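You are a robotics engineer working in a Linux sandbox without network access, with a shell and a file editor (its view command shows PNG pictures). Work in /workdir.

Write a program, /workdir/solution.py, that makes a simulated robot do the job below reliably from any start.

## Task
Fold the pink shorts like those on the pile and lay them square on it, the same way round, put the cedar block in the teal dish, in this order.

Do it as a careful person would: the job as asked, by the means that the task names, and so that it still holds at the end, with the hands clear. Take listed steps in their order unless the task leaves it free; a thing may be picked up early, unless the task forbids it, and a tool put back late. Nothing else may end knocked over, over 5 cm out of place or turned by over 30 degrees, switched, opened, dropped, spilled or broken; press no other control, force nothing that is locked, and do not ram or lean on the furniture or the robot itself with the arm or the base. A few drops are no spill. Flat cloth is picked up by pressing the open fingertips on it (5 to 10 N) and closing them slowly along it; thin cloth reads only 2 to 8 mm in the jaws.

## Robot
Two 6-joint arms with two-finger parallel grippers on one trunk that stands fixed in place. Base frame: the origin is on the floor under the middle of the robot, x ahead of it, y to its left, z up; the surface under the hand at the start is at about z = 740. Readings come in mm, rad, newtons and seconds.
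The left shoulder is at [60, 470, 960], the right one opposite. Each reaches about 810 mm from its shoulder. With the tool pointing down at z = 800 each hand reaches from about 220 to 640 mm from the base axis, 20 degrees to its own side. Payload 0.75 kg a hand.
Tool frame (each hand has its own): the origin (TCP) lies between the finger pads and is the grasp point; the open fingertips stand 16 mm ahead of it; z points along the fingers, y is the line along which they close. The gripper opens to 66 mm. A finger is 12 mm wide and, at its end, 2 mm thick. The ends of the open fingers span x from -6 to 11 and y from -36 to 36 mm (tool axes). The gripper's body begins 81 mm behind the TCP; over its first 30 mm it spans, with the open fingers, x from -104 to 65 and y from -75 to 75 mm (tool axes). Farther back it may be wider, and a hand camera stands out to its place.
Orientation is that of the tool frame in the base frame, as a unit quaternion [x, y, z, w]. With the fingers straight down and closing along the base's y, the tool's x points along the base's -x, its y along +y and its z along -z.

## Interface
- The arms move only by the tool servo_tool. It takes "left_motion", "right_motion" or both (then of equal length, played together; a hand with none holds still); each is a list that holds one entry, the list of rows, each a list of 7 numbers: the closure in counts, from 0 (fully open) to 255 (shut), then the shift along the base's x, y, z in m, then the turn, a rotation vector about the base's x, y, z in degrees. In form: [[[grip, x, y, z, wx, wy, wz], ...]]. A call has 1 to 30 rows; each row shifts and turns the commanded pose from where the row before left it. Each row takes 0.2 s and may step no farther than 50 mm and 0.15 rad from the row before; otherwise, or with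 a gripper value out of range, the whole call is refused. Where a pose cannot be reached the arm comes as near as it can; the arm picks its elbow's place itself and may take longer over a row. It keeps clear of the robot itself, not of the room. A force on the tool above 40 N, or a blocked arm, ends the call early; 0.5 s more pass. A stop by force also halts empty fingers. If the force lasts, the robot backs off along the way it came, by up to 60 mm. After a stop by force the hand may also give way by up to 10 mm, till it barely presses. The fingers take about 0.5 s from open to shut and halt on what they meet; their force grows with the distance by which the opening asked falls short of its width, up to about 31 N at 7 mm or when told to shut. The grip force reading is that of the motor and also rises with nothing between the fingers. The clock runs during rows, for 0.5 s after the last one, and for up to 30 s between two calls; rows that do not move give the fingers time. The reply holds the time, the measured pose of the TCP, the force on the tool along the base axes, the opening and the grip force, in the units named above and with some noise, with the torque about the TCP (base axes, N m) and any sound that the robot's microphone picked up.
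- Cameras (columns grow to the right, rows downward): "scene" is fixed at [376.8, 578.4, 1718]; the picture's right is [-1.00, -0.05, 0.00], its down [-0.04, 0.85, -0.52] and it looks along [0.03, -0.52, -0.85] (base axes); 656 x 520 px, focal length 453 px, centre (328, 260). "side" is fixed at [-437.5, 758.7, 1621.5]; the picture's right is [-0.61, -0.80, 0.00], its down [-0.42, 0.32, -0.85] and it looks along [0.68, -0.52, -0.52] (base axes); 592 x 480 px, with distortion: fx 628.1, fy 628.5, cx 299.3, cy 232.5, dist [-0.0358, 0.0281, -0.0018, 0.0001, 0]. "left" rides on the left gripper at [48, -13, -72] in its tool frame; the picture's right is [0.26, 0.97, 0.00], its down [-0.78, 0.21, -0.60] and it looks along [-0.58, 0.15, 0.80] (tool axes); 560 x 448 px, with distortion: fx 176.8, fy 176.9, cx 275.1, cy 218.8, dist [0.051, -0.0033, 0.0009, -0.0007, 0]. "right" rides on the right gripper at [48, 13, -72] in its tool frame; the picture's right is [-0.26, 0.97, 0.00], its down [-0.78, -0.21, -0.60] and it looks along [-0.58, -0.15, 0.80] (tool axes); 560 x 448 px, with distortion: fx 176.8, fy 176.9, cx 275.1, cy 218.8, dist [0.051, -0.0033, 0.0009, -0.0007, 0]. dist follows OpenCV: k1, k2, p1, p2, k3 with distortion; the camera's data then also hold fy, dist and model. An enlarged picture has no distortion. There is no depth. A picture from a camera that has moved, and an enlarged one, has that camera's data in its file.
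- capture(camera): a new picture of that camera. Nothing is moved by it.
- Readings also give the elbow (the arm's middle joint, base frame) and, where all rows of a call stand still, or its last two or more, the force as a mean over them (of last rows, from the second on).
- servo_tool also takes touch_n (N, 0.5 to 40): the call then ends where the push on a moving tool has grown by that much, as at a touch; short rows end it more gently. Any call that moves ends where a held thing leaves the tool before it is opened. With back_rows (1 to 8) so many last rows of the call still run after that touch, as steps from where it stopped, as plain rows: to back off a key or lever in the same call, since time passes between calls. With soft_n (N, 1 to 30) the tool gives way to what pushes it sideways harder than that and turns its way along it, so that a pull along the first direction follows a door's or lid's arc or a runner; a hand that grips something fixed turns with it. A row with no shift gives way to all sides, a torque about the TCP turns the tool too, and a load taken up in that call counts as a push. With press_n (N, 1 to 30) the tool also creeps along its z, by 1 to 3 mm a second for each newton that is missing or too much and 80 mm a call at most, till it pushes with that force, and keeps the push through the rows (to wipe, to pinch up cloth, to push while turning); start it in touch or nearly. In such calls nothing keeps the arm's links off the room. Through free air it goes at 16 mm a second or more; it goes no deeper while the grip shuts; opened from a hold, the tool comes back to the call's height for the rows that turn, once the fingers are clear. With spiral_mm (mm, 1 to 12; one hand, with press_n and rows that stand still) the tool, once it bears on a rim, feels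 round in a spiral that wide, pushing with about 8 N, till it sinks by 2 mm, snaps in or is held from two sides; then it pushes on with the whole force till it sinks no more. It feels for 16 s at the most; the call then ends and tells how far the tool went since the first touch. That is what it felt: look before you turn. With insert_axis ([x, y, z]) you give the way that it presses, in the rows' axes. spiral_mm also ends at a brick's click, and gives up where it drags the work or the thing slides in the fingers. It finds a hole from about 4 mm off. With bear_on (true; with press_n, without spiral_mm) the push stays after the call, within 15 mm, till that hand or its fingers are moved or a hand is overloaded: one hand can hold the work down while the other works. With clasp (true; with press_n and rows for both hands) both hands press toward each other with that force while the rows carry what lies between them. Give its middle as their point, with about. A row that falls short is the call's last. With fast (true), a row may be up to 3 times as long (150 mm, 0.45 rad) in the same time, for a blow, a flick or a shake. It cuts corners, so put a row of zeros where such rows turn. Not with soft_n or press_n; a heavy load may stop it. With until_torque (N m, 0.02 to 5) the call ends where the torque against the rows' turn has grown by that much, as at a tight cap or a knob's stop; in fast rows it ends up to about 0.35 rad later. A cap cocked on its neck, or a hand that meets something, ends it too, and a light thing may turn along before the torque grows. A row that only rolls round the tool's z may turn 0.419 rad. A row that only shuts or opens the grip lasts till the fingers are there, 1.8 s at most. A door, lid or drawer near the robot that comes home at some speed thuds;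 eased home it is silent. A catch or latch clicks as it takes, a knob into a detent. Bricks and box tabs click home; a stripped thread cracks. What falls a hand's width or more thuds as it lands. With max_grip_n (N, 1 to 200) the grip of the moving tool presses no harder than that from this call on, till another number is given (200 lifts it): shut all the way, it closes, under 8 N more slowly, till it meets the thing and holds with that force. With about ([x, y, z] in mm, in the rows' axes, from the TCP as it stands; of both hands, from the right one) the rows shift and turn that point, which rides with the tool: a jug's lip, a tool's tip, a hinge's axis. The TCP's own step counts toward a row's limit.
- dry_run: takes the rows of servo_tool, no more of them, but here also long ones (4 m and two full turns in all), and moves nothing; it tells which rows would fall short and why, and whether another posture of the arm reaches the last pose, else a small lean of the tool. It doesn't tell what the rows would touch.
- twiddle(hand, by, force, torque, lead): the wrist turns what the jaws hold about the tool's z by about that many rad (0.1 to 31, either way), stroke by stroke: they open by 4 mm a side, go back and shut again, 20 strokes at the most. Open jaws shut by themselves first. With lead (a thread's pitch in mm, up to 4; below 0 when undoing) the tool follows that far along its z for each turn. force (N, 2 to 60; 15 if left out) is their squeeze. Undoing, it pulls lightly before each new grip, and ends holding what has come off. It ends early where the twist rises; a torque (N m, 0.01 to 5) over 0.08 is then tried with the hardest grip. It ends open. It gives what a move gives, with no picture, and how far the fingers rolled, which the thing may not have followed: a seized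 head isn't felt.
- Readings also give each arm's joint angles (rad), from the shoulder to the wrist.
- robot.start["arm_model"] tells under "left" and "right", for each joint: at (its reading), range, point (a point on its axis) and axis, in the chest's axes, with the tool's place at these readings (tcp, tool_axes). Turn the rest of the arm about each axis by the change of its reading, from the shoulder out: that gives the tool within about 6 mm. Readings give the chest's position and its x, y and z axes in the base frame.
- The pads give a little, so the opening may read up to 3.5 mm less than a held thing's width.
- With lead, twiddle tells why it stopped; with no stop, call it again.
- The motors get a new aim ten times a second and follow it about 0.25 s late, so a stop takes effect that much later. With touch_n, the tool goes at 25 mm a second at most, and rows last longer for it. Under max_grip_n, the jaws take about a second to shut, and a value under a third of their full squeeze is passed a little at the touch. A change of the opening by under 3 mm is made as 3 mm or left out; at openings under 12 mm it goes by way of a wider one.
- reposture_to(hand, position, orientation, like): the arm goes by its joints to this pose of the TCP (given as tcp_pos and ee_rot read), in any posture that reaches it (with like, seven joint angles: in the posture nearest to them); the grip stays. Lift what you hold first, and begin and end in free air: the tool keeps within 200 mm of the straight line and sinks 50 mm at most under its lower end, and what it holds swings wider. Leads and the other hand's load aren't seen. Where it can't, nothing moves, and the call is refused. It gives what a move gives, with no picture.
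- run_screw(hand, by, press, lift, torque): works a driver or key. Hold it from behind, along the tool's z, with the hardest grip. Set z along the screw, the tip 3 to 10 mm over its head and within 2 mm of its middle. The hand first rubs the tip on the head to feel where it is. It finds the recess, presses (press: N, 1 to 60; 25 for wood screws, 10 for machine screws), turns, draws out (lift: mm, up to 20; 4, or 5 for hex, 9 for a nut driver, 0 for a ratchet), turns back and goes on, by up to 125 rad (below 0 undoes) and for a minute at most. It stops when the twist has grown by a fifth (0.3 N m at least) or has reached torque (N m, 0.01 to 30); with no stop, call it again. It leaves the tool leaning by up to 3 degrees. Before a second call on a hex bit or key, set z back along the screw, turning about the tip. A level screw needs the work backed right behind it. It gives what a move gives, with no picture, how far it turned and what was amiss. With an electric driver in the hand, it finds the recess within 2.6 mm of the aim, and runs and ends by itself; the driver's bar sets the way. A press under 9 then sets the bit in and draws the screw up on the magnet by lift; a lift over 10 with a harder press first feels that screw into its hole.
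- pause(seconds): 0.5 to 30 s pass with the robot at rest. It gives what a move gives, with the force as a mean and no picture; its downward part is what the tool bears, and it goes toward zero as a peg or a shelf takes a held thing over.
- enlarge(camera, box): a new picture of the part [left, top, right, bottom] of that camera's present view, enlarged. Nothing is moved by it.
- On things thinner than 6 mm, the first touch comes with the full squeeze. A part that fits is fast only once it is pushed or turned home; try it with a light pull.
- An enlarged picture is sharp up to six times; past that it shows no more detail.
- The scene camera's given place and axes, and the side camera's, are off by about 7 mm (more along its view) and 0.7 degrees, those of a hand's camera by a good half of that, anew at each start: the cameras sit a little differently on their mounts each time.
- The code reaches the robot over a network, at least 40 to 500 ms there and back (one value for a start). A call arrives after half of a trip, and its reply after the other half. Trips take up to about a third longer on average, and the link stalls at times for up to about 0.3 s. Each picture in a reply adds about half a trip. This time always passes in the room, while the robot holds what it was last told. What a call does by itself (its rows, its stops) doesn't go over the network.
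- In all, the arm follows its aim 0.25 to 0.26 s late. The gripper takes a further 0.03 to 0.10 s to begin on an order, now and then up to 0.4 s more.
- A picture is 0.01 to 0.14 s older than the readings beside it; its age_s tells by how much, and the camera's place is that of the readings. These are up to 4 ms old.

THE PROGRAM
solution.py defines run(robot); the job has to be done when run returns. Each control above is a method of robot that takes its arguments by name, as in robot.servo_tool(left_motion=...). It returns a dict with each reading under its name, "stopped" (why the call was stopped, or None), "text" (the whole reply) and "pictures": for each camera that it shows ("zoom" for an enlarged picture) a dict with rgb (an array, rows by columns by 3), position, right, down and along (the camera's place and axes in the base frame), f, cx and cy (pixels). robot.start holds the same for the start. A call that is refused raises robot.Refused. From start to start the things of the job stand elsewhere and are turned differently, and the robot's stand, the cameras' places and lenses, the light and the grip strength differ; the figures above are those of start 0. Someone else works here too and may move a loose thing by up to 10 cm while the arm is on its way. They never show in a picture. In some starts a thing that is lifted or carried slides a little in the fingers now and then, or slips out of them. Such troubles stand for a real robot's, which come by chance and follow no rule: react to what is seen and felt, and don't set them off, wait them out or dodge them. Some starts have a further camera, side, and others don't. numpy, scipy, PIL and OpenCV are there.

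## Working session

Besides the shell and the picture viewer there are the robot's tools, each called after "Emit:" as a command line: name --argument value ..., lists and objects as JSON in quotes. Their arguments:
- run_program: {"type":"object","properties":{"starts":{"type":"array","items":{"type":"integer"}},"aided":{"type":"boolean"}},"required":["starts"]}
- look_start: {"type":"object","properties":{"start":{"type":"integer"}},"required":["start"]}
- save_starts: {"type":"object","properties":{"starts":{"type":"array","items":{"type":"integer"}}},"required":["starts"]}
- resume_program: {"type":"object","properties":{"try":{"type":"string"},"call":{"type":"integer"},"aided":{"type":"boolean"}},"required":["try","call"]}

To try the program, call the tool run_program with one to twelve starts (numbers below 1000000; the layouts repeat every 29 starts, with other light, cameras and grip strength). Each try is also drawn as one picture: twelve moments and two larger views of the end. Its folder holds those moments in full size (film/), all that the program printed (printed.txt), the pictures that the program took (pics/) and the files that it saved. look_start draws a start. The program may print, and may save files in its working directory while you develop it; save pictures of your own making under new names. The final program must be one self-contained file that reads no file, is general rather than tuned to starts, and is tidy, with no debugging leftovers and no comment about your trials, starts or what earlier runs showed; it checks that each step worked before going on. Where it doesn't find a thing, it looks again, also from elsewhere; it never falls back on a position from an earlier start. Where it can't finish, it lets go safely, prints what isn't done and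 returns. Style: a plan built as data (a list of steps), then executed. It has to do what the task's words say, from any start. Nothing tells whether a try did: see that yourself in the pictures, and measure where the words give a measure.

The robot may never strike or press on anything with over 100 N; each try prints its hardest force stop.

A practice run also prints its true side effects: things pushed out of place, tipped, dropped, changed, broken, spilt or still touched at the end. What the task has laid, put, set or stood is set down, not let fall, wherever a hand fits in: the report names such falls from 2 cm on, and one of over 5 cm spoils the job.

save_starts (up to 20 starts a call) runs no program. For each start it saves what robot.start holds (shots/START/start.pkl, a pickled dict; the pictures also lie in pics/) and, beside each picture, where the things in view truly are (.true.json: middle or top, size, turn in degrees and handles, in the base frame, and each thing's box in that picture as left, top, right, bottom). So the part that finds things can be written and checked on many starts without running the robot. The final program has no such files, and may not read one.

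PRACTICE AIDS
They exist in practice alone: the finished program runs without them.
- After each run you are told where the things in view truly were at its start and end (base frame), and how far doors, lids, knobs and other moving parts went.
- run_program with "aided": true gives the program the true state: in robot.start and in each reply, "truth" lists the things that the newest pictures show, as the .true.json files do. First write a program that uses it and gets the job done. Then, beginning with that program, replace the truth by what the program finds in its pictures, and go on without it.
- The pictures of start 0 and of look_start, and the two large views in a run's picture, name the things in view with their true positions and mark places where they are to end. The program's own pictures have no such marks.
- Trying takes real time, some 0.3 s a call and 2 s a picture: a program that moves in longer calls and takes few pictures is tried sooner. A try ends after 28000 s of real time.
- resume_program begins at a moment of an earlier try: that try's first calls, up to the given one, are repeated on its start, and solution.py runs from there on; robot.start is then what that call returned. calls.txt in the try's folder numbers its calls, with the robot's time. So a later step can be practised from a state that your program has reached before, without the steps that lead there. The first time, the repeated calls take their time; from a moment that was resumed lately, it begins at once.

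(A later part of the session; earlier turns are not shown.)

```bash
cd /workdir; sed -n 420,820p solution.py
```

```text
        now = {hand: (*self.sent[hand], self.opening[hand]) for hand in HANDS if any(hand in point for point in way)}
        for point in way:
            goal = {**now, **{hand: (*point[hand], now[hand][2])[:3] for hand in point}}
            turns = {hand: (goal[hand][1] * now[hand][1].inv()).as_rotvec() for hand in now}
            count = int(np.ceil(max(1, *(np.linalg.norm(goal[hand][0] - now[hand][0]) / step for hand in now),
                                    *(np.linalg.norm(turns[hand]) / 0.14 for hand in now))))
            for share in np.arange(1, count + 1) / count:
                yield {hand: (tip + share * (goal[hand][0] - tip), Rot.from_rotvec(share * turns[hand]) * tool,
                              opening + share * (goal[hand][2] - opening)) for hand, (tip, tool, opening) in now.items()}
            now = goal

    def rows(self, states):
        """The arguments of servo_tool that lead through these states."""
        rows = {hand: [] for hand in states[0]}
        for state in states:
            for hand, (tip, tool, opening) in state.items():
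                last_tip, last_tool = self.sent[hand]
                shift = tip - last_tip - tool.apply(TCP_TO_TIP * UP) + last_tool.apply(TCP_TO_TIP * UP)
                rows[hand].append([float(np.clip(255 * (1 - opening / OPEN), 0, 255)), *(shift / 1000).tolist(),
                                   *(tool * last_tool.inv()).as_rotvec(degrees=True).tolist()])
                self.sent[hand] = (tip, tool)
        return {hand + "_motion": [rows[hand]] for hand in rows}

    def move(self, *way, step=46.0, **options):
        """Go through the waypoints. Returns whether the hands got to the last one."""
        way = [{hand: (*self.as_read(hand, tip, tool), *opening) for hand, (tip, tool, *opening) in point.items()} for point in way]
        missed = 0.0
        while way and missed < 20:
            states = list(self.states(way, step))
            self.reading = self.robot.servo_tool(**self.rows(states[:30]), **options)
            short = re.findall(r"(left|right) hand out of reach.*?row (\d+).*?short by ([\d.]+) mm and ([\d.]+)", self.reading["text"])
            done = int(short[0][1]) if short else min(30, len(states))
            for hand, (tip, tool, opening) in states[done - 1].items():
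                self.sent[hand], self.opening[hand] = (tip, tool), opening
            if self.reading["stopped"]:
                self.sent.update({hand: self.read(hand) for hand in states[0]})
                return False
            for hand, _, gap, angle in short:       # the command stays where the arm could get to
                (tip, tool), (read_tip, read_tool) = self.sent[hand], self.read(hand)
                share = min(1.0, float(gap) / (np.linalg.norm(read_tip - tip) + 1e-6))
                self.sent[hand] = (tip + share * (read_tip - tip), read_tool if float(angle) else tool)
                missed += float(gap) + 100 * float(angle)
            way = states[done:]
        return missed < 20

    def travel(self, point):
        """Go to a waypoint in free air; a wound-up arm that can't is first brought back into its starting posture."""
        start = self.robot.start
        if self.move(point):
            return True
        for hand in point:
            if np.linalg.norm(self.tip(hand) - point[hand][0]) > 35:
                self.reading = self.robot.reposture_to(hand=hand, position=start[hand + "_tcp_pos"],
                                                       orientation=start[hand + "_ee_rot"], like=start[hand + "_joint angles"])
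                self.sent[hand] = self.read(hand)
        return self.move(point)

    def grip(self, hands, opening, **options):
        return self.move({hand: (*self.aim(hand), opening) for hand in hands}, **options)

    def settle(self, point):
        """Take out most of what the soft joints trail sideways behind this waypoint; returns it so corrected."""
        return {hand: (tip + 0.8 * (tip - self.tip(hand)) * [1, 1, 0], *rest) for hand, (tip, *rest) in point.items()}

    def press(self, spots, depth):
        """Come down on the spots (waypoints for the fingertips) till the soft joints have given way by depth."""
        def above(point, height):
            return {hand: (tip + (height + heel(tool)) * UP, tool, *rest) for hand, (tip, tool, *rest) in point.items()}

        def heel(tool):
            return max(tool.apply([-11.0, 0.0, 0.0])[2], tool.apply([6.0, 0.0, 0.0])[2])

        if not self.move(above(spots, 50), above(spots, 12)):
            return False
        depths = {hand: depth + np.clip(self.tip(hand)[2] - self.aim(hand)[0][2] - 4, 0, 6) for hand in spots}
        spots = self.settle(spots)
        self.move(above(spots, 3), above(spots, -depth / 2), above(spots, -depth))
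        for _ in range(3):
            lacks = {hand: depths[hand] + self.aim(hand)[0][2] - self.tip(hand)[2] for hand in spots}
            if max(lacks.values()) < 1.5:
                break
            self.move({hand: self.shifted([hand], -min(lack + 1, 7) * UP)[hand] for hand, lack in lacks.items() if lack > 0})
        return all(self.tip(hand)[2] < spots[hand][0][2] + 22 for hand in spots)

    def pinch(self, spots, depth, first=OPEN):
        """Gather flat cloth between the fingers; a part stroke to the opening first deepens the catch."""
        if not self.press(spots, depth):
            return False
        if first < OPEN:
            down, up = self.shifted(spots, 0), self.shifted(spots, 40 * UP)
            self.grip(spots, first)
            self.move(up, step=25)
            self.move({hand: (*up[hand], OPEN) for hand in spots})
            self.move(down, step=15)
        self.grip(spots, 0.0, max_grip_n=28)
        return True


class Eyes:
    """Finds things. The first survey learns each camera's error; each later one tells where the fingertips truly are."""

    def __init__(self, robot, arms):
        self.robot, self.arms = robot, arms
        self.fixed = [camera for camera in ("scene", "side") if camera in robot.start["pictures"]]
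        self.errors = {camera: np.zeros(6) for camera in (*HANDS, *self.fixed)}
        self.pictures = []

    def picture(self, camera):
        data = self.robot.capture(camera=camera)["pictures"][camera]
        if camera in self.fixed:
            return Picture(camera, data, self.errors[camera])
        return Picture(camera, data, self.errors[camera] + self.arms.joint_error(camera), self.arms.read(camera)[0])

    def look(self, hands):
        return [self.picture(camera) for camera in (*hands, *self.fixed)]

    def calibrate(self, shape):
        pictures = self.look(HANDS)
        doubts = [(3.0, 5.0) if picture.camera in HANDS else (0.5, 5.0) for picture in pictures]
        pose, share = fit_outline(shape, rough_pose(shape, pictures)[0], pictures, doubts, (45, 30, 18, 10, 7))
        if share < 0.7:
            return None
        self.errors = {picture.camera: picture.error for picture in pictures}
        for hand in HANDS:
            self.arms.calibrate(hand, self.errors[hand])
            self.errors[hand] = self.errors[hand] - self.arms.joint_error(hand)
        self.correct_hands(pictures)
        return pose

    def correct_hands(self, pictures):
        """What a hand's camera shows beyond the joints' offsets holds for that hand till the next sighting."""
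        seen = {picture.camera: picture.error for picture in pictures}
        for hand in HANDS:
            self.arms.rest[hand] = (seen[hand] - self.arms.joint_error(hand)) * [1, 1, 1, 1, 1, 0] if hand in seen else np.zeros(6)

    def find(self, shape, pictures, near=None, least=0.5):
        """The pose of the shape in these pictures, or None."""
        pose, match = rough_pose(shape, pictures, near)
        doubts = [(0.7, 3.0) if picture.camera in HANDS else (0.1, 1.0) for picture in pictures]
        windows = (40, 25, 14, 8) if shape.colour == "pink" else (20, 12, 7)
        pose, share = fit_outline(shape, pose, pictures, doubts, windows)
        return pose if match > 0.2 and share >= least else None

    def sight(self, shape, hands, near=None, least=0.5):
        """Find the shape, and learn from it where these hands truly are in their present posture."""
        self.pictures = self.look(hands)
        pose = self.find(shape, self.pictures, near, least)
        if pose is not None:
            self.correct_hands(self.pictures)
        return pose


# ---------------------------------------------------------------- the job

class Failed(Exception):
    """A step that cannot be made good."""


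CLOTH = TABLE + 2
NEAR_PINCH, FAR_PINCH = 62 - LENGTH, -48.0      # where the middle line is taken, in the shorts' frame
CROSS = 22 - PILE_SIZE[0]                       # where the cross line is taken
PART_STROKE, RIDGE = 36.0, 44.0                 # the first stroke there, and the length of cloth that the pinch gathers
HANG = 17 - CROSS - RIDGE                       # how far the shorts hang down from the cross line
LET_GO = 42 - PILE_SIZE[0] / 2                  # where on the pile the hands end, as the fold reaches past them
STANDOFF = np.array([12.0, 28.0])               # how far short of that they first stop
# The hands' way onto the pile: how far ahead of its end, how high, and how far pitched.
LAYING = [(201, HANG + 55, 45), (226, HANG + 20, 45), (221, HANG - 20, 45), (113, HANG / 2, 36), (20, 34, 15), (0, 22, 10)]
# Where the laid shorts are measured: the side of the pile, the stretch along it, the height of the cloth's
# silhouette as seen from within and from without, and the weight of that measure.
EDGES = [(90, (-10, 70), (20, 3), 1.0), (90, (-135, -30), (20, 3), 1.0), (-90, (-70, 90), (14, 2), 1.4),
         (0, (60, 150), (18, 12), 1.0), (0, (-40, 50), (22, 14), 1.0)]
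OUTWARD = np.arange(-60, 80)                    # how far beyond a side of the pile is looked
TRUNK = 173.0                                   # the front of the robot
LONGEST_PUSH, PILE_GYRATION = 190.0, 150.0
DISH_CLEAR = 350.0                              # how far to the left the dish leaves room for the shorts
RELAY = (410.0, 0.0)                            # where the block passes from the right hand to the left one
HOME = {LEFT: (np.array([340.0, 420.0, 1020.0]), attitude(), OPEN),
        RIGHT: (np.array([340.0, -420.0, 1020.0]), attitude(), OPEN)}
OUT_OF_VIEW = {LEFT: (np.array([215.0, 600.0, 910.0]), attitude(), OPEN),
               RIGHT: (np.array([215.0, -680.0, 910.0]), attitude(), OPEN)}


def inward(tip, yaw):
    """The upright attitude, leaning away from the robot's trunk as far as it takes to clear it."""
    return attitude(yaw, -np.clip((300 - tip[0]) / 3.5, 0, 18))


class Job:
    """Each step returns whether it has worked."""

    def __init__(self, robot):
        self.arms = Arms(robot)
        self.eyes = Eyes(robot, self.arms)
        self.viewpoint = np.array([330.0, 210.0, 1060.0])
        self.shorts = self.work_place = self.line = self.spots = self.span = self.drawn_in = None
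        self.fold_edge = self.holds = self.target = self.short = self.offset = None
        self.least_hold, self.tolerances, self.misses = 4.2, [9.0, 12.0, np.inf], 0
        self.pile = self.pile_home = self.dish = self.dish_home = self.held_at = None
        self.pile_shape, self.push_level = PILE, TABLE + 6

    def overlook(self):
        self.arms.move({LEFT: (self.viewpoint, attitude(), OPEN), RIGHT: (self.viewpoint * [1, -1, 1], attitude(), OPEN)})

    def change_viewpoint(self):
        self.viewpoint = self.viewpoint + [25, 0, -20]

    def survey(self):
        self.overlook()
        self.shorts = self.eyes.calibrate(SHORTS)
        if self.shorts is None:
            return False
        self.dish = self.dish_home = self.look_for(DISH, LEFT, here=True)
        self.work_place = Frame(0.75 * Frame(*self.shorts[:3]).at(NEAR_PINCH, 0)[0] + 49, 44, 6)
        return True

    # ---- sliding the dish

    def slide_dish(self, y):
        """Bear on the floor of the dish and slide it sideways to y, unless it is there already."""
        arms = self.arms
        if abs(self.dish[1] - y) > 20:
            tool = attitude(*self.pointing(LEFT, np.array([self.dish[0], min(self.dish[1], y)])))
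            dish = self.hover(LEFT, DISH, self.dish, tool)
            if dish is not None and arms.press({LEFT: (at_height(dish, TABLE + 4), tool, 30.0)}, depth=8):
                arms.move(arms.shifted([LEFT], [0, y - dish[1] + np.sign(y - dish[1]) * 6, 0]), step=15)
            arms.move(arms.lifted([LEFT], 90 * UP))
            self.dish = self.look_for(DISH, LEFT, self.dish)
        return abs(self.dish[1] - y) <= 20

    def clear_dish(self):
        return self.slide_dish(max(self.dish[1], DISH_CLEAR))

    def return_dish(self):
        return self.dish is None or self.dish_home[1] > DISH_CLEAR - 20 or self.slide_dish(self.dish_home[1])

    # ---- folding the shorts in half

    def slide(self, frames, u, aparts):
        """Bear on both halves of the flat shorts, u along them, and lead the hands from frame to frame."""
        arms = self.arms
        way = [{hand: (frame.at(u, v, CLOTH), inward(frame.at(u, abs(v)), frame.yaw))
                for hand, v in ((LEFT, left), (RIGHT, -right))} for frame, (left, right) in zip(frames, aparts)]
        arms.move({hand: (tip + 110 * UP, tool, OPEN) for hand, (tip, tool) in way[0].items()})
        slid = arms.press(way[0], depth=9)
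        if slid:
            extra = {hand: arms.aim(hand)[0] - way[0][hand][0] for hand in HANDS}
            slid = arms.move({hand: (tip + extra[hand], tool) for hand, (tip, tool) in way[1].items()}, step=14)
        arms.move(arms.shifted(HANDS, [10, 0, 50]))
        return slid

    def see_flat(self):
        self.overlook()
        self.shorts = self.eyes.sight(SHORTS, HANDS, least=0.35)
        if self.shorts is None:
            raise Failed("the flat shorts are not to be seen")
        shorts = Frame(*self.shorts[:3])
        return Frame(*shorts.at(NEAR_PINCH, 0)[:2], shorts.yaw)

    def centre_shorts(self):
        """Slide the shorts to where both hands reach their middle line."""
        shorts, goal = Frame(*self.shorts[:3]), self.work_place
        self.slide([Frame(*shorts.at(NEAR_PINCH, 0)[:2], shorts.yaw), goal], 180, [(180, 180), (184, 184)])
        now = self.see_flat()
        return abs(now.x - goal.x) < 35 and abs(now.y - goal.y) < 32 and abs(now.yaw - goal.yaw) < 8

    def join_legs(self):
        """Slide the legs inward till their inner edges meet."""
        shorts = Frame(*self.shorts[:3])
        near = Frame(*shorts.at(NEAR_PINCH, 0)[:2], shorts.yaw)
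        gaps = np.array([side * pink_extent(self.eyes.pictures, near, np.arange(-10, 11, 5), side * np.arange(130, -20, -1.5), TABLE + 4)
                         for side in (1, -1)])
        return self.slide([near, near], 26, [gaps + 128, (110, 110)])

    @staticmethod
    def middle_spots(near, far):
        """The hands on the middle line, their fingers closing across it."""
        line = Frame(near[0], near[1], heading(far - near))
        near_tool = within_reach(RIGHT, near, inward(near, line.yaw), line.v, line.u, limits=(8, 3))
        far_tool = within_reach(LEFT, far - 12 * UP, attitude(line.yaw), line.v, UP, ratio=1.7, limits=(46, 18))
        return {RIGHT: (near, near_tool), LEFT: (far, far_tool)}

    def see_middle(self):
        """Look from close by; returns the pose of the shorts and two places: on the slit between the legs, and on the seam."""
        shorts = Frame(*self.shorts[:3])
        spots = self.middle_spots(shorts.at(NEAR_PINCH, 0, CLOTH), shorts.at(FAR_PINCH, 0, CLOTH))
        for views_left, aside in ((1, [15, -25, 130]), (0, [35, 10, 150])):
            self.arms.move({LEFT: (spots[LEFT][0] + [-70, 60, 150], spots[LEFT][1]),
                            RIGHT: (spots[RIGHT][0] + aside, spots[RIGHT][1])})
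            pose = self.eyes.sight(JOINED, HANDS, least=0.35)
            if pose is None:
                continue
            seam = JOINED.place(pose, [(u, 0, 2) for u in np.arange(FAR_PINCH, -150, -3)])
            far = seam[np.argmax(np.linalg.norm((seam - SHOULDER[LEFT])[:, :2], axis=1) < 702)]
            near = JOINED.place(pose, (NEAR_PINCH, 0, 2))
            line = Frame(near[0], near[1], heading(far - near))
            slit = find_slit(self.eyes.pictures[1], line)
            if slit is not None or not views_left:
                return pose, line.at(max(0, 228 - near[0]), slit or 0.0, CLOTH), far
        raise Failed("the shorts are not to be seen with their legs together")

    def take_middle(self):
        """Pinch the middle line at both ends, and raise the near end to see that both legs come with it."""
        arms = self.arms
        pose, near, far = self.see_middle()
        self.line = line = Frame(near[0], near[1], heading(far - near))
        self.spots = self.middle_spots(near - 3 * line.v, far - 3 * line.v)
        if not arms.pinch(self.spots, depth=12):
            raise Failed("the middle line of the shorts is out of reach")
        self.span = np.linalg.norm(arms.tip(LEFT) - arms.tip(RIGHT)) + 2
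        high, low = at_height(near + [20, 0, 0], 895), at_height(far, 785)
        if not arms.move(self.carry(high, low), step=25):       # the right hand tilts out from under the left arm
            arms.move(*(self.carry(tip, low, right_roll=-22) for tip in (arms.aim(RIGHT)[0], high)), step=25)
        picture = self.eyes.look([RIGHT])[0]
        picture.error = self.eyes.pictures[1].error
        self.drawn_in = np.array([side * (line.local(JOINED.place(pose, (NEAR_PINCH, side * 311, 0)))[1] - pink_extent(
            [picture], line, np.arange(-35, 6, 5), side * np.arange(90, 370, 2), TABLE + 6)) for side in (1, -1)])
        return self.drawn_in.min() >= np.clip(0.42 * self.drawn_in.max(), 26, 42) and arms.holding(HANDS)

    def spread_legs(self):
        """Lay down what was pinched, stroke each leg that came up smooth from its inner edge, and slide the legs apart."""
        arms, line = self.arms, self.line
        drawn_in = np.clip(self.drawn_in, 0, 110)
        aside = (drawn_in[1] - drawn_in[0]) / 2
        (near, near_tool), (far, far_tool) = self.spots[RIGHT], self.spots[LEFT]
        arms.move({LEFT: (far - 8 * UP, far_tool)}, step=25)
        arms.grip([LEFT], OPEN)
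        arms.move(arms.lifted([LEFT], 100 * UP), {LEFT: HOME[LEFT]})
        near = near + aside * line.v
        arms.move({RIGHT: (near, within_reach(RIGHT, near, near_tool, line.u, line.v))}, step=25)
        arms.grip([RIGHT], OPEN)
        arms.move(arms.lifted([RIGHT], 110 * UP))
        for side, slack in zip((1, -1), drawn_in):
            if slack > 30:
                self.slide([line, line], 15, [(outer, 18 - side * aside)[::side] for outer in (225 - slack, 245)])
        self.slide([line, self.work_place], 26, [(125, 125), 170 + np.maximum([-aside, aside], 0)])
        self.see_flat()

    def carry(self, near, far, left_roll=0.0, right_roll=0.0, left_pitch=0.0):
        """The waypoint that holds the middle line taut from near toward far."""
        near, far = np.array(near, float), np.array(far, float)
        far = near + self.span * (far - near) / np.linalg.norm(far - near)
        now = Frame(0, 0, heading(far - near))
        turns = {LEFT: turn(-left_roll, now.u) * turn(left_pitch, now.v), RIGHT: turn(-right_roll, now.u)}
        return {hand: (tip, within_reach(hand, tip, turns[hand] * turn(now.yaw - self.line.yaw) * self.spots[hand][1], now.u, now.v))
                for hand, tip in ((LEFT, far), (RIGHT, near))}

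    def halve(self):
        """Lift till the halves hang together, lay them down sideways and stroke the pinched ridge flat."""
        arms, carry = self.arms, self.carry
        near, far = (self.spots[hand][0] for hand in (RIGHT, LEFT))
        start = np.array([(255, -200, 1003), (565, -85, 940)], float)
        end = np.array([(255, 178, TABLE + 14), (620, 205, TABLE + 14)], float)
        arms.move(carry(at_height(near + [20, 0, 0], 920), at_height(far, 880), 16),
                  carry(at_height(near + [25, 0, 0], 1045), at_height(far, 975), 22),
                  carry(*(start + [0, 0, 35]), 45, 20), step=35)
        if not arms.holding(HANDS):
            raise Failed("the shorts slipped from the fingers")
        way = [carry(*(start + share * (end - start)), *turns) for share, *turns in
               ((0, 45, 20, 0), (0.3, 38, 20, 11), (0.6, 28, 15, 20), (0.85, 22, 0, 22), (1, 20, 0, 22))]
        if not arms.move(*way, step=44):
            arms.move(way[-1], step=30)
        if max(arms.tip(hand)[2] for hand in HANDS) > TABLE + 60:
            raise Failed("the halved shorts cannot be laid down")
        arms.grip(HANDS, 22.0)
        arms.move(carry(*(end + [[0, 45, 2], [0, 32, 6]]), 20, 0, 22), step=20)
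        arms.move(arms.lifted(HANDS, [0, -15, 110]))
        return True

    def see_halved(self):
        """Find the halved shorts: with the fixed cameras, as their raised edges mislead the near ones of the hands."""
        self.arms.travel(HOME)
        self.arms.travel(OUT_OF_VIEW)
        self.shorts = self.eyes.sight(HALVED, [], least=0.4)
        self.arms.travel(HOME)
        if self.shorts is None:
            self.overlook()
            self.shorts = self.eyes.sight(HALVED, HANDS)
        return self.shorts is not None

    # ---- sliding the pile

    def see_pile(self, near):
        """Look down on the pile; once the shorts lie on it, they show where it is."""
        for aside in ([-10, 0], [50, 60], [20, -80]):
            self.arms.move({RIGHT: (np.array([*np.add([near.x, near.y], aside), 1080.0]), attitude(), OPEN)})
            pose = self.eyes.sight(self.pile_shape, [RIGHT], least=0.4)
            if pose is not None:
                self.pile = Frame(*pose)
                return
        raise Failed("the pile is not to be seen")

    def push(self, end, contact, outward):
        """Push the pile to the frame end with the shut fingers, low on the place contact of the side that faces outward."""
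        arms, pile = self.arms, self.pile
        normal = turn(outward).apply([1.0, 0.0, 0.0])[:2]

        def point(share, clear, height):
            frame = Frame(*(np.array([pile.x, pile.y, pile.yaw]) * (1 - share) + np.array([end.x, end.y, end.yaw]) * share))
            tip = frame.at(*(contact + clear * normal), height)
            tool = attitude(frame.yaw + abs(outward), 12 if outward < 0 else -12)
            tool = turn(np.clip((300 - tip[0]) / 3.5, 0, 18), frame.v) * tool
```

```bash
cd /workdir; sed -n 820,1222p solution.py
```

```text
            tool = turn(np.clip((300 - tip[0]) / 3.5, 0, 18), frame.v) * tool
            return {RIGHT: (tip, within_reach(RIGHT, tip, tool, frame.v, frame.u), 0.0)}

        level = self.push_level
        height = level + (6 if outward > 0 else -3)
        going = arms.move(point(0, 46, height + 150), point(0, 42, height + 20), point(0, 28, height), step=40)
        for share, clear in ((0, 18), (1 / 3, -5), (2 / 3, -5), (1, -5)):
            z = arms.tip(RIGHT)[2]
            going = going and z < height + 17
            height = np.clip(height + 0.6 * (level - z), z - 10, level + 15)
            going = going and arms.move(point(share, clear, height), step=20)
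        if arms.reading["stopped"]:         # keep the fingertips farther from the table from now on
            self.push_level = min(level + 2, TABLE + 10)
        away = turn(end.yaw + outward).apply([1.0, 0.0, 0.0])
        arms.move(arms.lifted([RIGHT], 25 * away + 10 * UP), arms.lifted([RIGHT], 40 * away + 150 * UP))
        self.see_pile(end)

    def push_aside(self, goal):
        """One push toward goal, on the place of the pile's side that also turns it as needed."""
        pile = self.pile
        way = np.array([goal.x - pile.x, goal.y - pile.y, goal.yaw - pile.yaw])
        way /= np.ceil(abs(way[1]) / LONGEST_PUSH)
        middle = Frame(0, 0, pile.yaw + way[2] / 2)
        ahead, across = middle.local(way)
        ahead, side = np.clip(ahead, *np.array([-0.45, 0.45]) * abs(across)), -np.sign(across)
        end = Frame(*Frame(pile.x, pile.y, middle.yaw).at(ahead, across)[:2], pile.yaw + way[2])
        u = (PILE_GYRATION ** 2 * np.radians(way[2]) + side * 155 * ahead) / across
        u = np.clip(u, max(-85, 250 - pile.at(0, side * 155)[0]), 90 if side > 0 else 40)
        v = 170.0 if side > 0 else -10 + np.interp(u, PILE.corners[[0, -1, -2], 0], PILE.corners[[0, -1, -2], 1])
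        self.push(end, np.array([u, v]), 90 * side)

    def push_back(self, distance):
        """One push toward the robot, as near the middle of the pile's far side as the block leaves room."""
        pile, places = self.pile, np.arange(-25.0, 111.0)
        block = self.eyes.find(BLOCK, self.eyes.pictures)
        if block is not None and pile.local(block)[0] < 250:
            places = places[np.abs(places - pile.local(block)[1]) > 52]
        self.push(Frame(*pile.at(-distance, 0)[:2], pile.yaw), np.array([163.0, places[np.abs(places - 12).argmin()]]), 0)

    def move_pile(self, goal, least_x=0.0, most_beyond=17.0):
        """Push till the pile is at goal and all of it beyond least_x; only a zigzag takes it away from the robot."""
        for _ in range(7):
            pile, shape = self.pile, self.pile_shape
            beside, beyond = abs(goal.y - pile.y), max(0, pile.x - goal.x)
            if np.hypot(beside / 22, beyond / most_beyond) < 1:
                if shape.place([pile.x, pile.y, pile.yaw], shape.corners)[:, 0].min() > least_x:
                    return True
                self.push_aside(Frame(pile.x + 15, pile.y + 55, goal.yaw))
            elif beside > min(beyond, 22):
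                self.push_aside(goal)
            else:
                self.push_back(beyond)
        return False

    def fetch_pile(self):
        """Slide the pile to where both hands reach over it."""
        self.see_pile(Frame(360, -460, 0))
        home = self.pile_home = self.pile_home or self.pile
        x = min(392, home.x + 0.25 * abs(home.y + 200))
        goal = Frame(x, 0, np.interp(x, [358, 392], [4, 10]))
        clear = goal.local(HALVED.place(self.shorts, HALVED.points))[:, 1].min() - 14 - PILE_SIZE[1] / 2
        goal.y = np.clip(clear / goal.v[1], -250, -200)
        return self.move_pile(goal)

    def return_pile(self):
        """Slide the pile back, leaving a gap between it and the robot's trunk."""
        home = self.pile_home
        if home is None:
            return True
        gap = np.clip(TRUNK + 162 - home.x, 0, 26)
        self.move_pile(Frame(home.x + gap, home.y - 7, home.yaw), TRUNK + 7, min(17, 38 - gap))
        return np.hypot(self.pile.x - home.x, self.pile.y - home.y) < 45 and abs(self.pile.yaw - home.yaw) < 25

    # ---- folding the shorts across, onto the pile

    @staticmethod
    def across(frame, tips, pitch=0.0):
        """The waypoint with both hands on a line across the frame, closing along its u."""
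        tilt = turn(-pitch, frame.v)
        return {hand: (tip, within_reach(hand, tip, tilt * tool, frame.v, tilt.apply(frame.u), ratio=1.5))
                for hand, tool, tip in zip(HANDS, (attitude(frame.yaw - 90, 36), attitude(frame.yaw + 90)), tips)}

    def see_cross_line(self):
        """Find the line on which the halved shorts are to fold, and the two places on it that the hands will hold."""
        if not self.see_halved():
            return False
        shorts = Frame(*self.shorts[:3])
        self.fold_edge = shorts.local(HALVED.place(self.shorts, [(0, 0, 0), (CROSS, -17, 0)]))[:, 1]
        slant = np.clip(self.fold_edge.max() / 7 - 2, -4, 1)         # swings the hem out to the pile's width
        self.line = Frame(*shorts.at(CROSS, 0)[:2], shorts.yaw + slant)
        self.holds = np.array([self.fold_edge[1] - 54, -240.0])
        return True

    def on_cross_line(self, z, pitch=0.0):
        return self.across(self.line, self.line.at(np.zeros(2), self.holds, z), pitch)

    def take_across(self):
        """Pinch the cross line with each hand that is still empty, and raise it to feel that both layers are held."""
        arms, line, spots = self.arms, self.line, self.on_cross_line(CLOTH)
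        tip = spots[RIGHT][0]
        spots[RIGHT] = (tip, within_reach(RIGHT, tip, attitude(line.yaw + 90), line.u, line.v, ratio=9))
        empty = [arms.opening[hand] > 0 for hand in HANDS]
        if not arms.pinch({hand: spots[hand] for hand in compress(HANDS, empty)}, depth=10, first=PART_STROKE):
            raise Failed("the cross line of the shorts is out of reach")
        self.holds = np.where(empty, line.local([arms.tip(hand) for hand in HANDS])[:, 1] + [-1.5, 1.5], self.holds)
        arms.move(self.on_cross_line(785), step=25)
        return arms.holding(HANDS, self.least_hold)

    def loosen(self):
        """Lower the cross line again; a hand that holds too little lets go, to pinch farther in."""
        arms = self.arms
        weak = [not arms.holding([hand], self.least_hold) for hand in HANDS]
        arms.move(self.on_cross_line(CLOTH + 2), step=25)
        arms.grip(compress(HANDS, weak), OPEN)
        arms.move(arms.lifted(compress(HANDS, weak), 60 * UP))
        self.holds = self.holds + np.multiply(weak, [-14, 14])
        self.least_hold -= 1.2

    def raise_across(self):
        """Lift the cross line till both ends of the shorts hang down from it."""
        self.arms.move(self.on_cross_line(800), self.on_cross_line(1090 - RIDGE, 25), step=35)
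        self.target, self.short = self.pile, STANDOFF
        self.holds = self.holds + (PILE_SIZE[1] - self.fold_edge.max()) / 2 + 7
        if not self.arms.holding(HANDS):
            raise Failed("the shorts slipped from the fingers")
        return True

    def over_pile(self, ahead, height, pitch, left_higher=0.0, opening=0.0):
        """The waypoint with the hands this far ahead of the end of their way, and this high over the pile."""
        tips = self.target.at(LET_GO + self.short + ahead, self.holds, PILE_TOP + height) + np.outer([left_higher, 0], UP)
        return {hand: (*point, opening) for hand, point in self.across(self.target, tips, pitch).items()}

    def way_left(self, frame):
        return frame.local([self.arms.tip(hand) for hand in HANDS])[:, 0] - LET_GO

    def scan_side(self, scene, colour, side, stretch, heights):
        """Strips that run outward over one side of the pile: their places along it, and what the picture shows on them."""
        frame, half = Frame(self.pile.x, self.pile.y, self.pile.yaw + side), PILE_SIZE[abs(side) // 90 % 2] / 2
        z = PILE_TOP + np.interp(frame.local(scene.place)[0] - half, (-60, 60), heights)
        strips = np.arange(*stretch, 3)
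        return strips, evidence([scene], frame.at(*np.meshgrid(half + OUTWARD, strips), z), colour)

    def follow_pile(self):
        """Allow for it if the shorts have dragged the top of the pile along."""
        blue = self.scan_side(self.eyes.look(())[0], "blue", 180, (-140, 111), (-2, -15))[1][:, OUTWARD > -35].cumsum(1)
        ends = OUTWARD[OUTWARD > -35][blue.argmax(1)][blue.max(1) > 12] + 4
        if len(ends) >= 8 and np.median(ends) > 11:
            dragged = 0.85 * np.median(ends)
            self.pile = Frame(*self.pile.at(-dragged, 0)[:2], self.pile.yaw)
            self.pile_home = Frame(*self.pile_home.at(-dragged / 2, 0)[:2], self.pile_home.yaw)

    def see_offset(self):
        """The shift along u and v and the turn (rad) by which the held shorts lie off the pile.

        Their near edge is hidden, but the hands that hold it tell where it is.
        """
        scene = self.eyes.look(())[0]
        rows = [(1, 0, -v, way + 2) for v, way in zip(self.holds, self.way_left(self.pile))] + [(0, 0.5, 0, 0)]
        for side, stretch, heights, weight in EDGES:
            strips, seen = self.scan_side(scene, "pink", side, stretch, heights)
            ends = seen.cumsum(1).argmax(1)
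            in_sight = np.mean([(strip[end + 6:end + 36] < 0).any() for strip, end in zip(seen, ends)])
            best = np.argsort(ends)[-2]
            if in_sight > 0.6 or OUTWARD[ends[best]] > 0:
                rows.append(weight * np.array([*turn(side).apply([1, 0, 0])[:2], -strips[best], OUTWARD[ends[best]] + 4]))
        rows = np.array(rows)
        return np.linalg.lstsq(rows[:, :3], rows[:, 3], rcond=None)[0]

    def lay_on_pile(self):
        """Draw the hanging shorts over the pile from its far edge, and pull them on till they lie on it."""
        arms, over = self.arms, self.over_pile
        arms.move(*(over(*point) for point in LAYING[:2]), step=35)
        arms.move(*(over(*point) for point in LAYING[2:]), step=30)
        if not arms.holding(HANDS):
            raise Failed("the shorts slipped from the fingers")
        self.follow_pile()
        for pulls_left in range(7, -1, -1):
            ahead, left, angle = self.offset = self.see_offset()
            lacks = np.clip(np.minimum(ahead - angle * self.holds, self.way_left(self.pile) + 18), 0, 14)
            if lacks.max() < 3 or not pulls_left:
                break
            self.short = self.short - lacks
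            arms.move(over(*LAYING[-1]), step=12)
        self.short = self.way_left(self.target)
        return max(abs(ahead), abs(left)) + 100 * abs(angle) < self.tolerances.pop(0)

    def take_back(self):
        """Peel the shorts off the pile again, and shift the way of the hands by as much as they lay off."""
        self.arms.move(*(self.over_pile(*point) for point in LAYING[-2::-1]), step=30)
        ahead, left, angle = 0.9 * self.offset
        self.target = Frame(*self.target.at(-ahead, -left)[:2], self.target.yaw - np.degrees(angle))
        self.short = self.short + STANDOFF

    def let_go(self):
        """Open the fingers, draw them out of the fold and pat it flat."""
        arms, over = self.arms, self.over_pile
        arms.move(over(0, 22, 10), over(0, 22, 10, 0, 20))
        back = np.clip((300 - min(arms.tip(hand)[0] for hand in HANDS)) / 3, 0, 16)     # keeps the hands off the trunk
        arms.move(over(-14, 26, 7, 12, OPEN), over(-22, 46, 2, 20, OPEN), over(-40, 70, -2 - back / 2, 20, OPEN), step=10)
        arms.move(over(-52, 52 + back / 2, -6 - back, 14, OPEN), over(-52, 15 + back / 2, -6 - back, 0, OPEN), step=20)
        arms.move({**arms.lifted([LEFT], [0, 20, 100]), **arms.lifted([RIGHT], 100 * UP)})
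        return True

    def see_packet(self):
        """Trace the outline of the folded shorts: it tells how they lie, and from now on where the pile is."""
        pile = self.pile
        self.arms.travel({LEFT: HOME[LEFT], RIGHT: (np.array([pile.x - 45, pile.y + 10, 1100.0]), attitude(4, -3), OPEN)})
        pictures, top = self.eyes.look([RIGHT]), PILE_TOP + 14
        rays = [Frame(pile.x, pile.y, angle) for angle in range(360, 0, -6)]
        corners = pile.local([ray.at(0, pink_extent(pictures, ray, np.arange(-4, 5, 2), np.arange(70.0, 270.0), top)) for ray in rays])
        self.pile_shape = Shape("pink", raised(corners, top - TABLE), top - TABLE - 6, PILE.yaws)
        beyond = np.array([corners.max(0), -corners.min(0)]) - PILE_SIZE / 2
        if beyond.max() > 15 or beyond.min() < -25:
            print(f"The folded shorts seem to lie up to {np.abs(beyond).max():.0f} mm off the pile's edges.")
        return beyond.min() > -70

    # ---- the block

    def look_for(self, shape, hand, near=None, here=False):
        """Find a small thing with this hand's camera, from above where it was last seen or else from the hand's side."""
        side = np.sign(SHOULDER[hand][1])
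        views = [(view, attitude()) for view in ((470, 400 * side, 1020), (430, 150 * side, 1050), (480, 560 * side, 980))]
        if here:
            views.insert(0, self.arms.aim(hand))
        elif near is not None:
            behind = (min(near[0] - 60, 520), near[1], 960), attitude()
            above = at_height(near, 900), attitude(*self.pointing(hand, near, 18))      # looks past what the fingers hold
            views = ([above, behind] if self.arms.opening[hand] == 0 else [behind, above]) + views
        for view, tool in views:
            self.arms.travel({hand: reachable(hand, np.array(view, float), tool)})
            pose = self.eyes.find(shape, self.eyes.look([hand]))
            if pose is not None:
                return pose
        raise Failed(f"the {shape.colour} thing is not to be seen")

    @staticmethod
    def block_grasp(hand, block, least_lean):
        """The fingertips' spot, yaw and lean for the best grip on the block: across its width, else along its length."""
        turns = np.concatenate([np.arange(-32, 33, 8), 90 + np.arange(-6, 7, 6)])
        turns, leans, short = np.reshape(np.meshgrid(np.append(turns, turns + 180), np.arange(least_lean, 49, 3.0), [0, 12]), (3, -1))
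        yaws = (block[2] + turns + 180) % 360 - 180
        tools = np.array([attitude(yaw, lean).as_matrix() for yaw, lean in zip(yaws, leans)])
        ahead = np.stack([np.cos(np.radians(yaws)), np.sin(np.radians(yaws)), 0 * yaws], -1)
        spots = at_height(block, TABLE + 8) + (leans / 10 - short)[:, None] * ahead
        space = np.minimum(room(hand, spots, tools), room(hand, spots + 60 * UP, tools))
        askew, lengthwise = np.abs((turns + 45) % 90 - 45), np.abs(turns % 180 - 90) < 45
        cost = np.maximum(leans, 2 * leans - 36) + 1.5 * askew + 90 * lengthwise + 3 * short + 3 * np.maximum(0, 8 - space)
        cost[(space < -14) | (np.abs(yaws - heading(block[:2] - SHOULDER[hand][:2])) > 110)] = np.inf
        best = cost.argmin()
        if np.isinf(cost[best]):
            raise Failed("the block is out of reach")
        return spots[best], yaws[best], leans[best]

    @staticmethod
    def pointing(hand, spot, least_lean=0.0):
        """The yaw and lean with which this hand reaches a spot on the table: straight out if it can, else turned inward."""
        out, tip = heading(spot[:2] - SHOULDER[hand][:2]), at_height(spot, TABLE + 30)
        ways = [(out - np.sign(SHOULDER[hand][1]) * aside, lean) for lean in np.arange(least_lean, 49, 3) for aside in range(0, 91, 5)]
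        return next((way for way in ways if room(hand, tip, attitude(*way).as_matrix()) > 14), (out, 48))

    def hover(self, hand, shape, pose, tool, height=110):
        """Bring the hand over a small thing and look again; returns where it is now, or None if it has been moved."""
        tip = at_height(pose, TABLE + height) + 60 * tool.apply(-UP) * [1, 1, 0]
        self.arms.move({hand: (tip, tool)})
        pictures = self.eyes.look([hand])
        seen = self.eyes.find(shape, pictures, near=(*pose[:2], 160), least=0.3 if shape is DISH else 0.5)
        if seen is None or np.linalg.norm(seen[:2] - pose[:2]) > 25:
            return None
        self.eyes.correct_hands(pictures)
        return seen

    def take_block(self, hand, block, least_lean):
        """Grip the block; returns the lean of the hand if it holds it, else None."""
        arms = self.arms
        arms.grip([hand], OPEN)
        _, first_yaw, lean = self.block_grasp(hand, block, least_lean)
        block = self.hover(hand, BLOCK, block, attitude(first_yaw, lean))
        if block is None:
            return None
        spot, yaw, lean = self.block_grasp(hand, block, least_lean)
        tool = attitude(yaw, lean)
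        if abs(yaw - first_yaw) > 30 and self.hover(hand, BLOCK, block, tool) is None:
            return None
        spot = spot + tool.apply([0, (0, 3, -3)[self.misses % 3], 0])
        above = {hand: (spot + 32 * UP, tool)}
        arms.move({hand: (spot + 80 * UP, tool)}, above)
        lower = arms.settle(above)[hand][0] - (32 + 0.5 * (arms.tip(hand)[2] - above[hand][0][2])) * UP
        if arms.move({hand: (lower, tool)}, step=12) and TABLE + 15 < arms.tip(hand)[2] < TABLE + 22:
            arms.move(arms.shifted([hand], -min(arms.tip(hand)[2] - spot[2], 14) * UP), step=12)
        if arms.tip(hand)[2] < TABLE + 18:
            if arms.grip([hand], 0.0, max_grip_n=25) and arms.holding([hand], 16):
                self.held_at = arms.tip(hand)[2] - TABLE
                return lean
        self.misses += 1
        arms.grip([hand], OPEN)
        arms.move(arms.shifted([hand], 90 * UP))
        return None

    def set_block(self, hand, spot, tool):
        """Set the block down on the spot, unless it slips out on the way there."""
        arms = self.arms
        above = {hand: (spot + (self.held_at + 35) * UP + 6 * tool.apply(UP) * [1, 1, 0], tool)}
        arrived = arms.holding([hand], 16) and (arms.move(above) or arms.holding([hand], 16) and arms.move(above, step=20))
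        if not arms.holding([hand], 16):
            arms.move(arms.lifted([hand], 60 * UP))
            return
        if not arrived:
            raise Failed("the block cannot be brought to its place")
        arms.move({hand: (arms.settle(above)[hand][0] - 37 * UP, tool)}, step=12)
        opening = min(OPEN, max(54, arms.width(hand) + 16))
        if not arms.grip([hand], opening):
            arms.grip([hand], opening)
        arms.move(arms.shifted([hand], 60 * UP - 40 * tool.apply(UP)))

    def deliver_block(self):
        """The right hand brings the block to the middle of the table, the left one takes it on to the dish."""
        arms, block = self.arms, None
        for _ in range(8):
            hand = RIGHT if block is None or block[1] < -130 else LEFT
            arms.travel({other: HOME[other] for other in HANDS if other != hand})
            block = self.look_for(BLOCK, hand, block)
            if np.abs(Frame(*self.dish).local(block)).max() < 38:
                return True
            if hand != (RIGHT if block[1] < -130 else LEFT):
                continue
            lean = self.take_block(hand, block, 15.0 if hand == RIGHT else self.pointing(LEFT, self.dish)[1])
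            if lean is None:
                continue
            arms.move(arms.shifted([hand], 50 * UP))
            if hand == RIGHT:
                corner = self.pile.at(PILE_SIZE[0] / 2 + 55, PILE_SIZE[1] / 2 + 55, TABLE + 58)
                if block[1] < corner[1] and arms.holding([hand], 16):
                    tool = attitude(self.pointing(hand, corner)[0], min(lean, 24))
                    arms.move({hand: (corner, within_reach(hand, corner, tool, turn(25).apply([0, 1, 0]), UP))})
                spot, tool = at_height(RELAY, TABLE), attitude(88, lean)
            else:
                if arms.holding([hand], 16):
                    dish = self.hover(hand, DISH, self.dish, attitude(*self.pointing(hand, self.dish, min(lean, 24))), 60)
                    self.dish = self.look_for(DISH, hand, self.dish) if dish is None else dish
                spot, tool = at_height(self.dish, TABLE + 4), attitude(*self.pointing(hand, self.dish, lean))
            self.set_block(hand, spot, tool)
            block = arms.tip(hand)
        return False

    # ---- ending

    def clear_hands(self):
        """Lower what is still held, let go of it, and take the hands away."""
        arms = self.arms
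        full = [hand for hand in HANDS if arms.opening[hand] == 0 and arms.holding([hand])]
        if full:
            arms.move({hand: reachable(hand, at_height(arms.aim(hand)[0], TABLE + 12), arms.aim(hand)[1]) for hand in full}, touch_n=25)
            arms.grip(full, OPEN)
        arms.move({hand: arms.lifted([hand], max(0, 900 - arms.tip(hand)[2]) * UP)[hand] for hand in HANDS})
        arms.travel(HOME)


def attempt(job, name, step, remedies):
    """Try a step up to three times; if it can't be done, let go and tell why."""
    try:
        for tries_left in (2, 1, 0):
            if step():
                return True
            if tries_left:
                for remedy in remedies:
                    remedy()
        raise Failed("three tries did not do it")
    except (Failed, job.arms.robot.Refused) as trouble:
        print(f"Could not {name}: {trouble}.")
        job.clear_hands()
        return False


def run(robot):
    job = Job(robot)
    plan = [    # what is to be done, the step that does it and checks it, and what is done before it is tried again
        ("find the shorts and the dish", job.survey, [job.change_viewpoint]),
        ("slide the dish aside if it is in the way", job.clear_dish, []),
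        ("slide the shorts within reach of both hands", job.centre_shorts, []),
        ("bring the legs together", job.join_legs, [job.see_flat]),
        ("take the shorts by their middle line", job.take_middle, [job.spread_legs, job.join_legs]),
        ("fold the shorts in half", job.halve, []),
        ("find the halved shorts", job.see_halved, [job.change_viewpoint]),
        ("slide the pile within reach of both hands", job.fetch_pile, []),
        ("find the cross line of the shorts", job.see_cross_line, []),
        ("take the shorts by their cross line", job.take_across, [job.loosen]),
        ("fold the shorts across", job.raise_across, []),
        ("lay the shorts square on the pile", job.lay_on_pile, [job.take_back]),
        ("let go of the shorts", job.let_go, []),
        ("check the folded shorts", job.see_packet, []),
        ("slide the pile back to its place", job.return_pile, []),
        ("slide the dish back to its place", job.return_dish, []),
        ("put the block in the dish", job.deliver_block, []),
    ]
    undone, stuck = [], False
    for name, step, remedies in plan:
        puts_back = step in (job.return_pile, job.return_dish)      # these are done whatever went before
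        if (stuck and not puts_back) or not attempt(job, name, step, remedies):
            undone.append(name)
            stuck = stuck or not puts_back
    job.clear_hands()
    if undone:
        print("Not done: " + "; ".join(undone) + ".")
```

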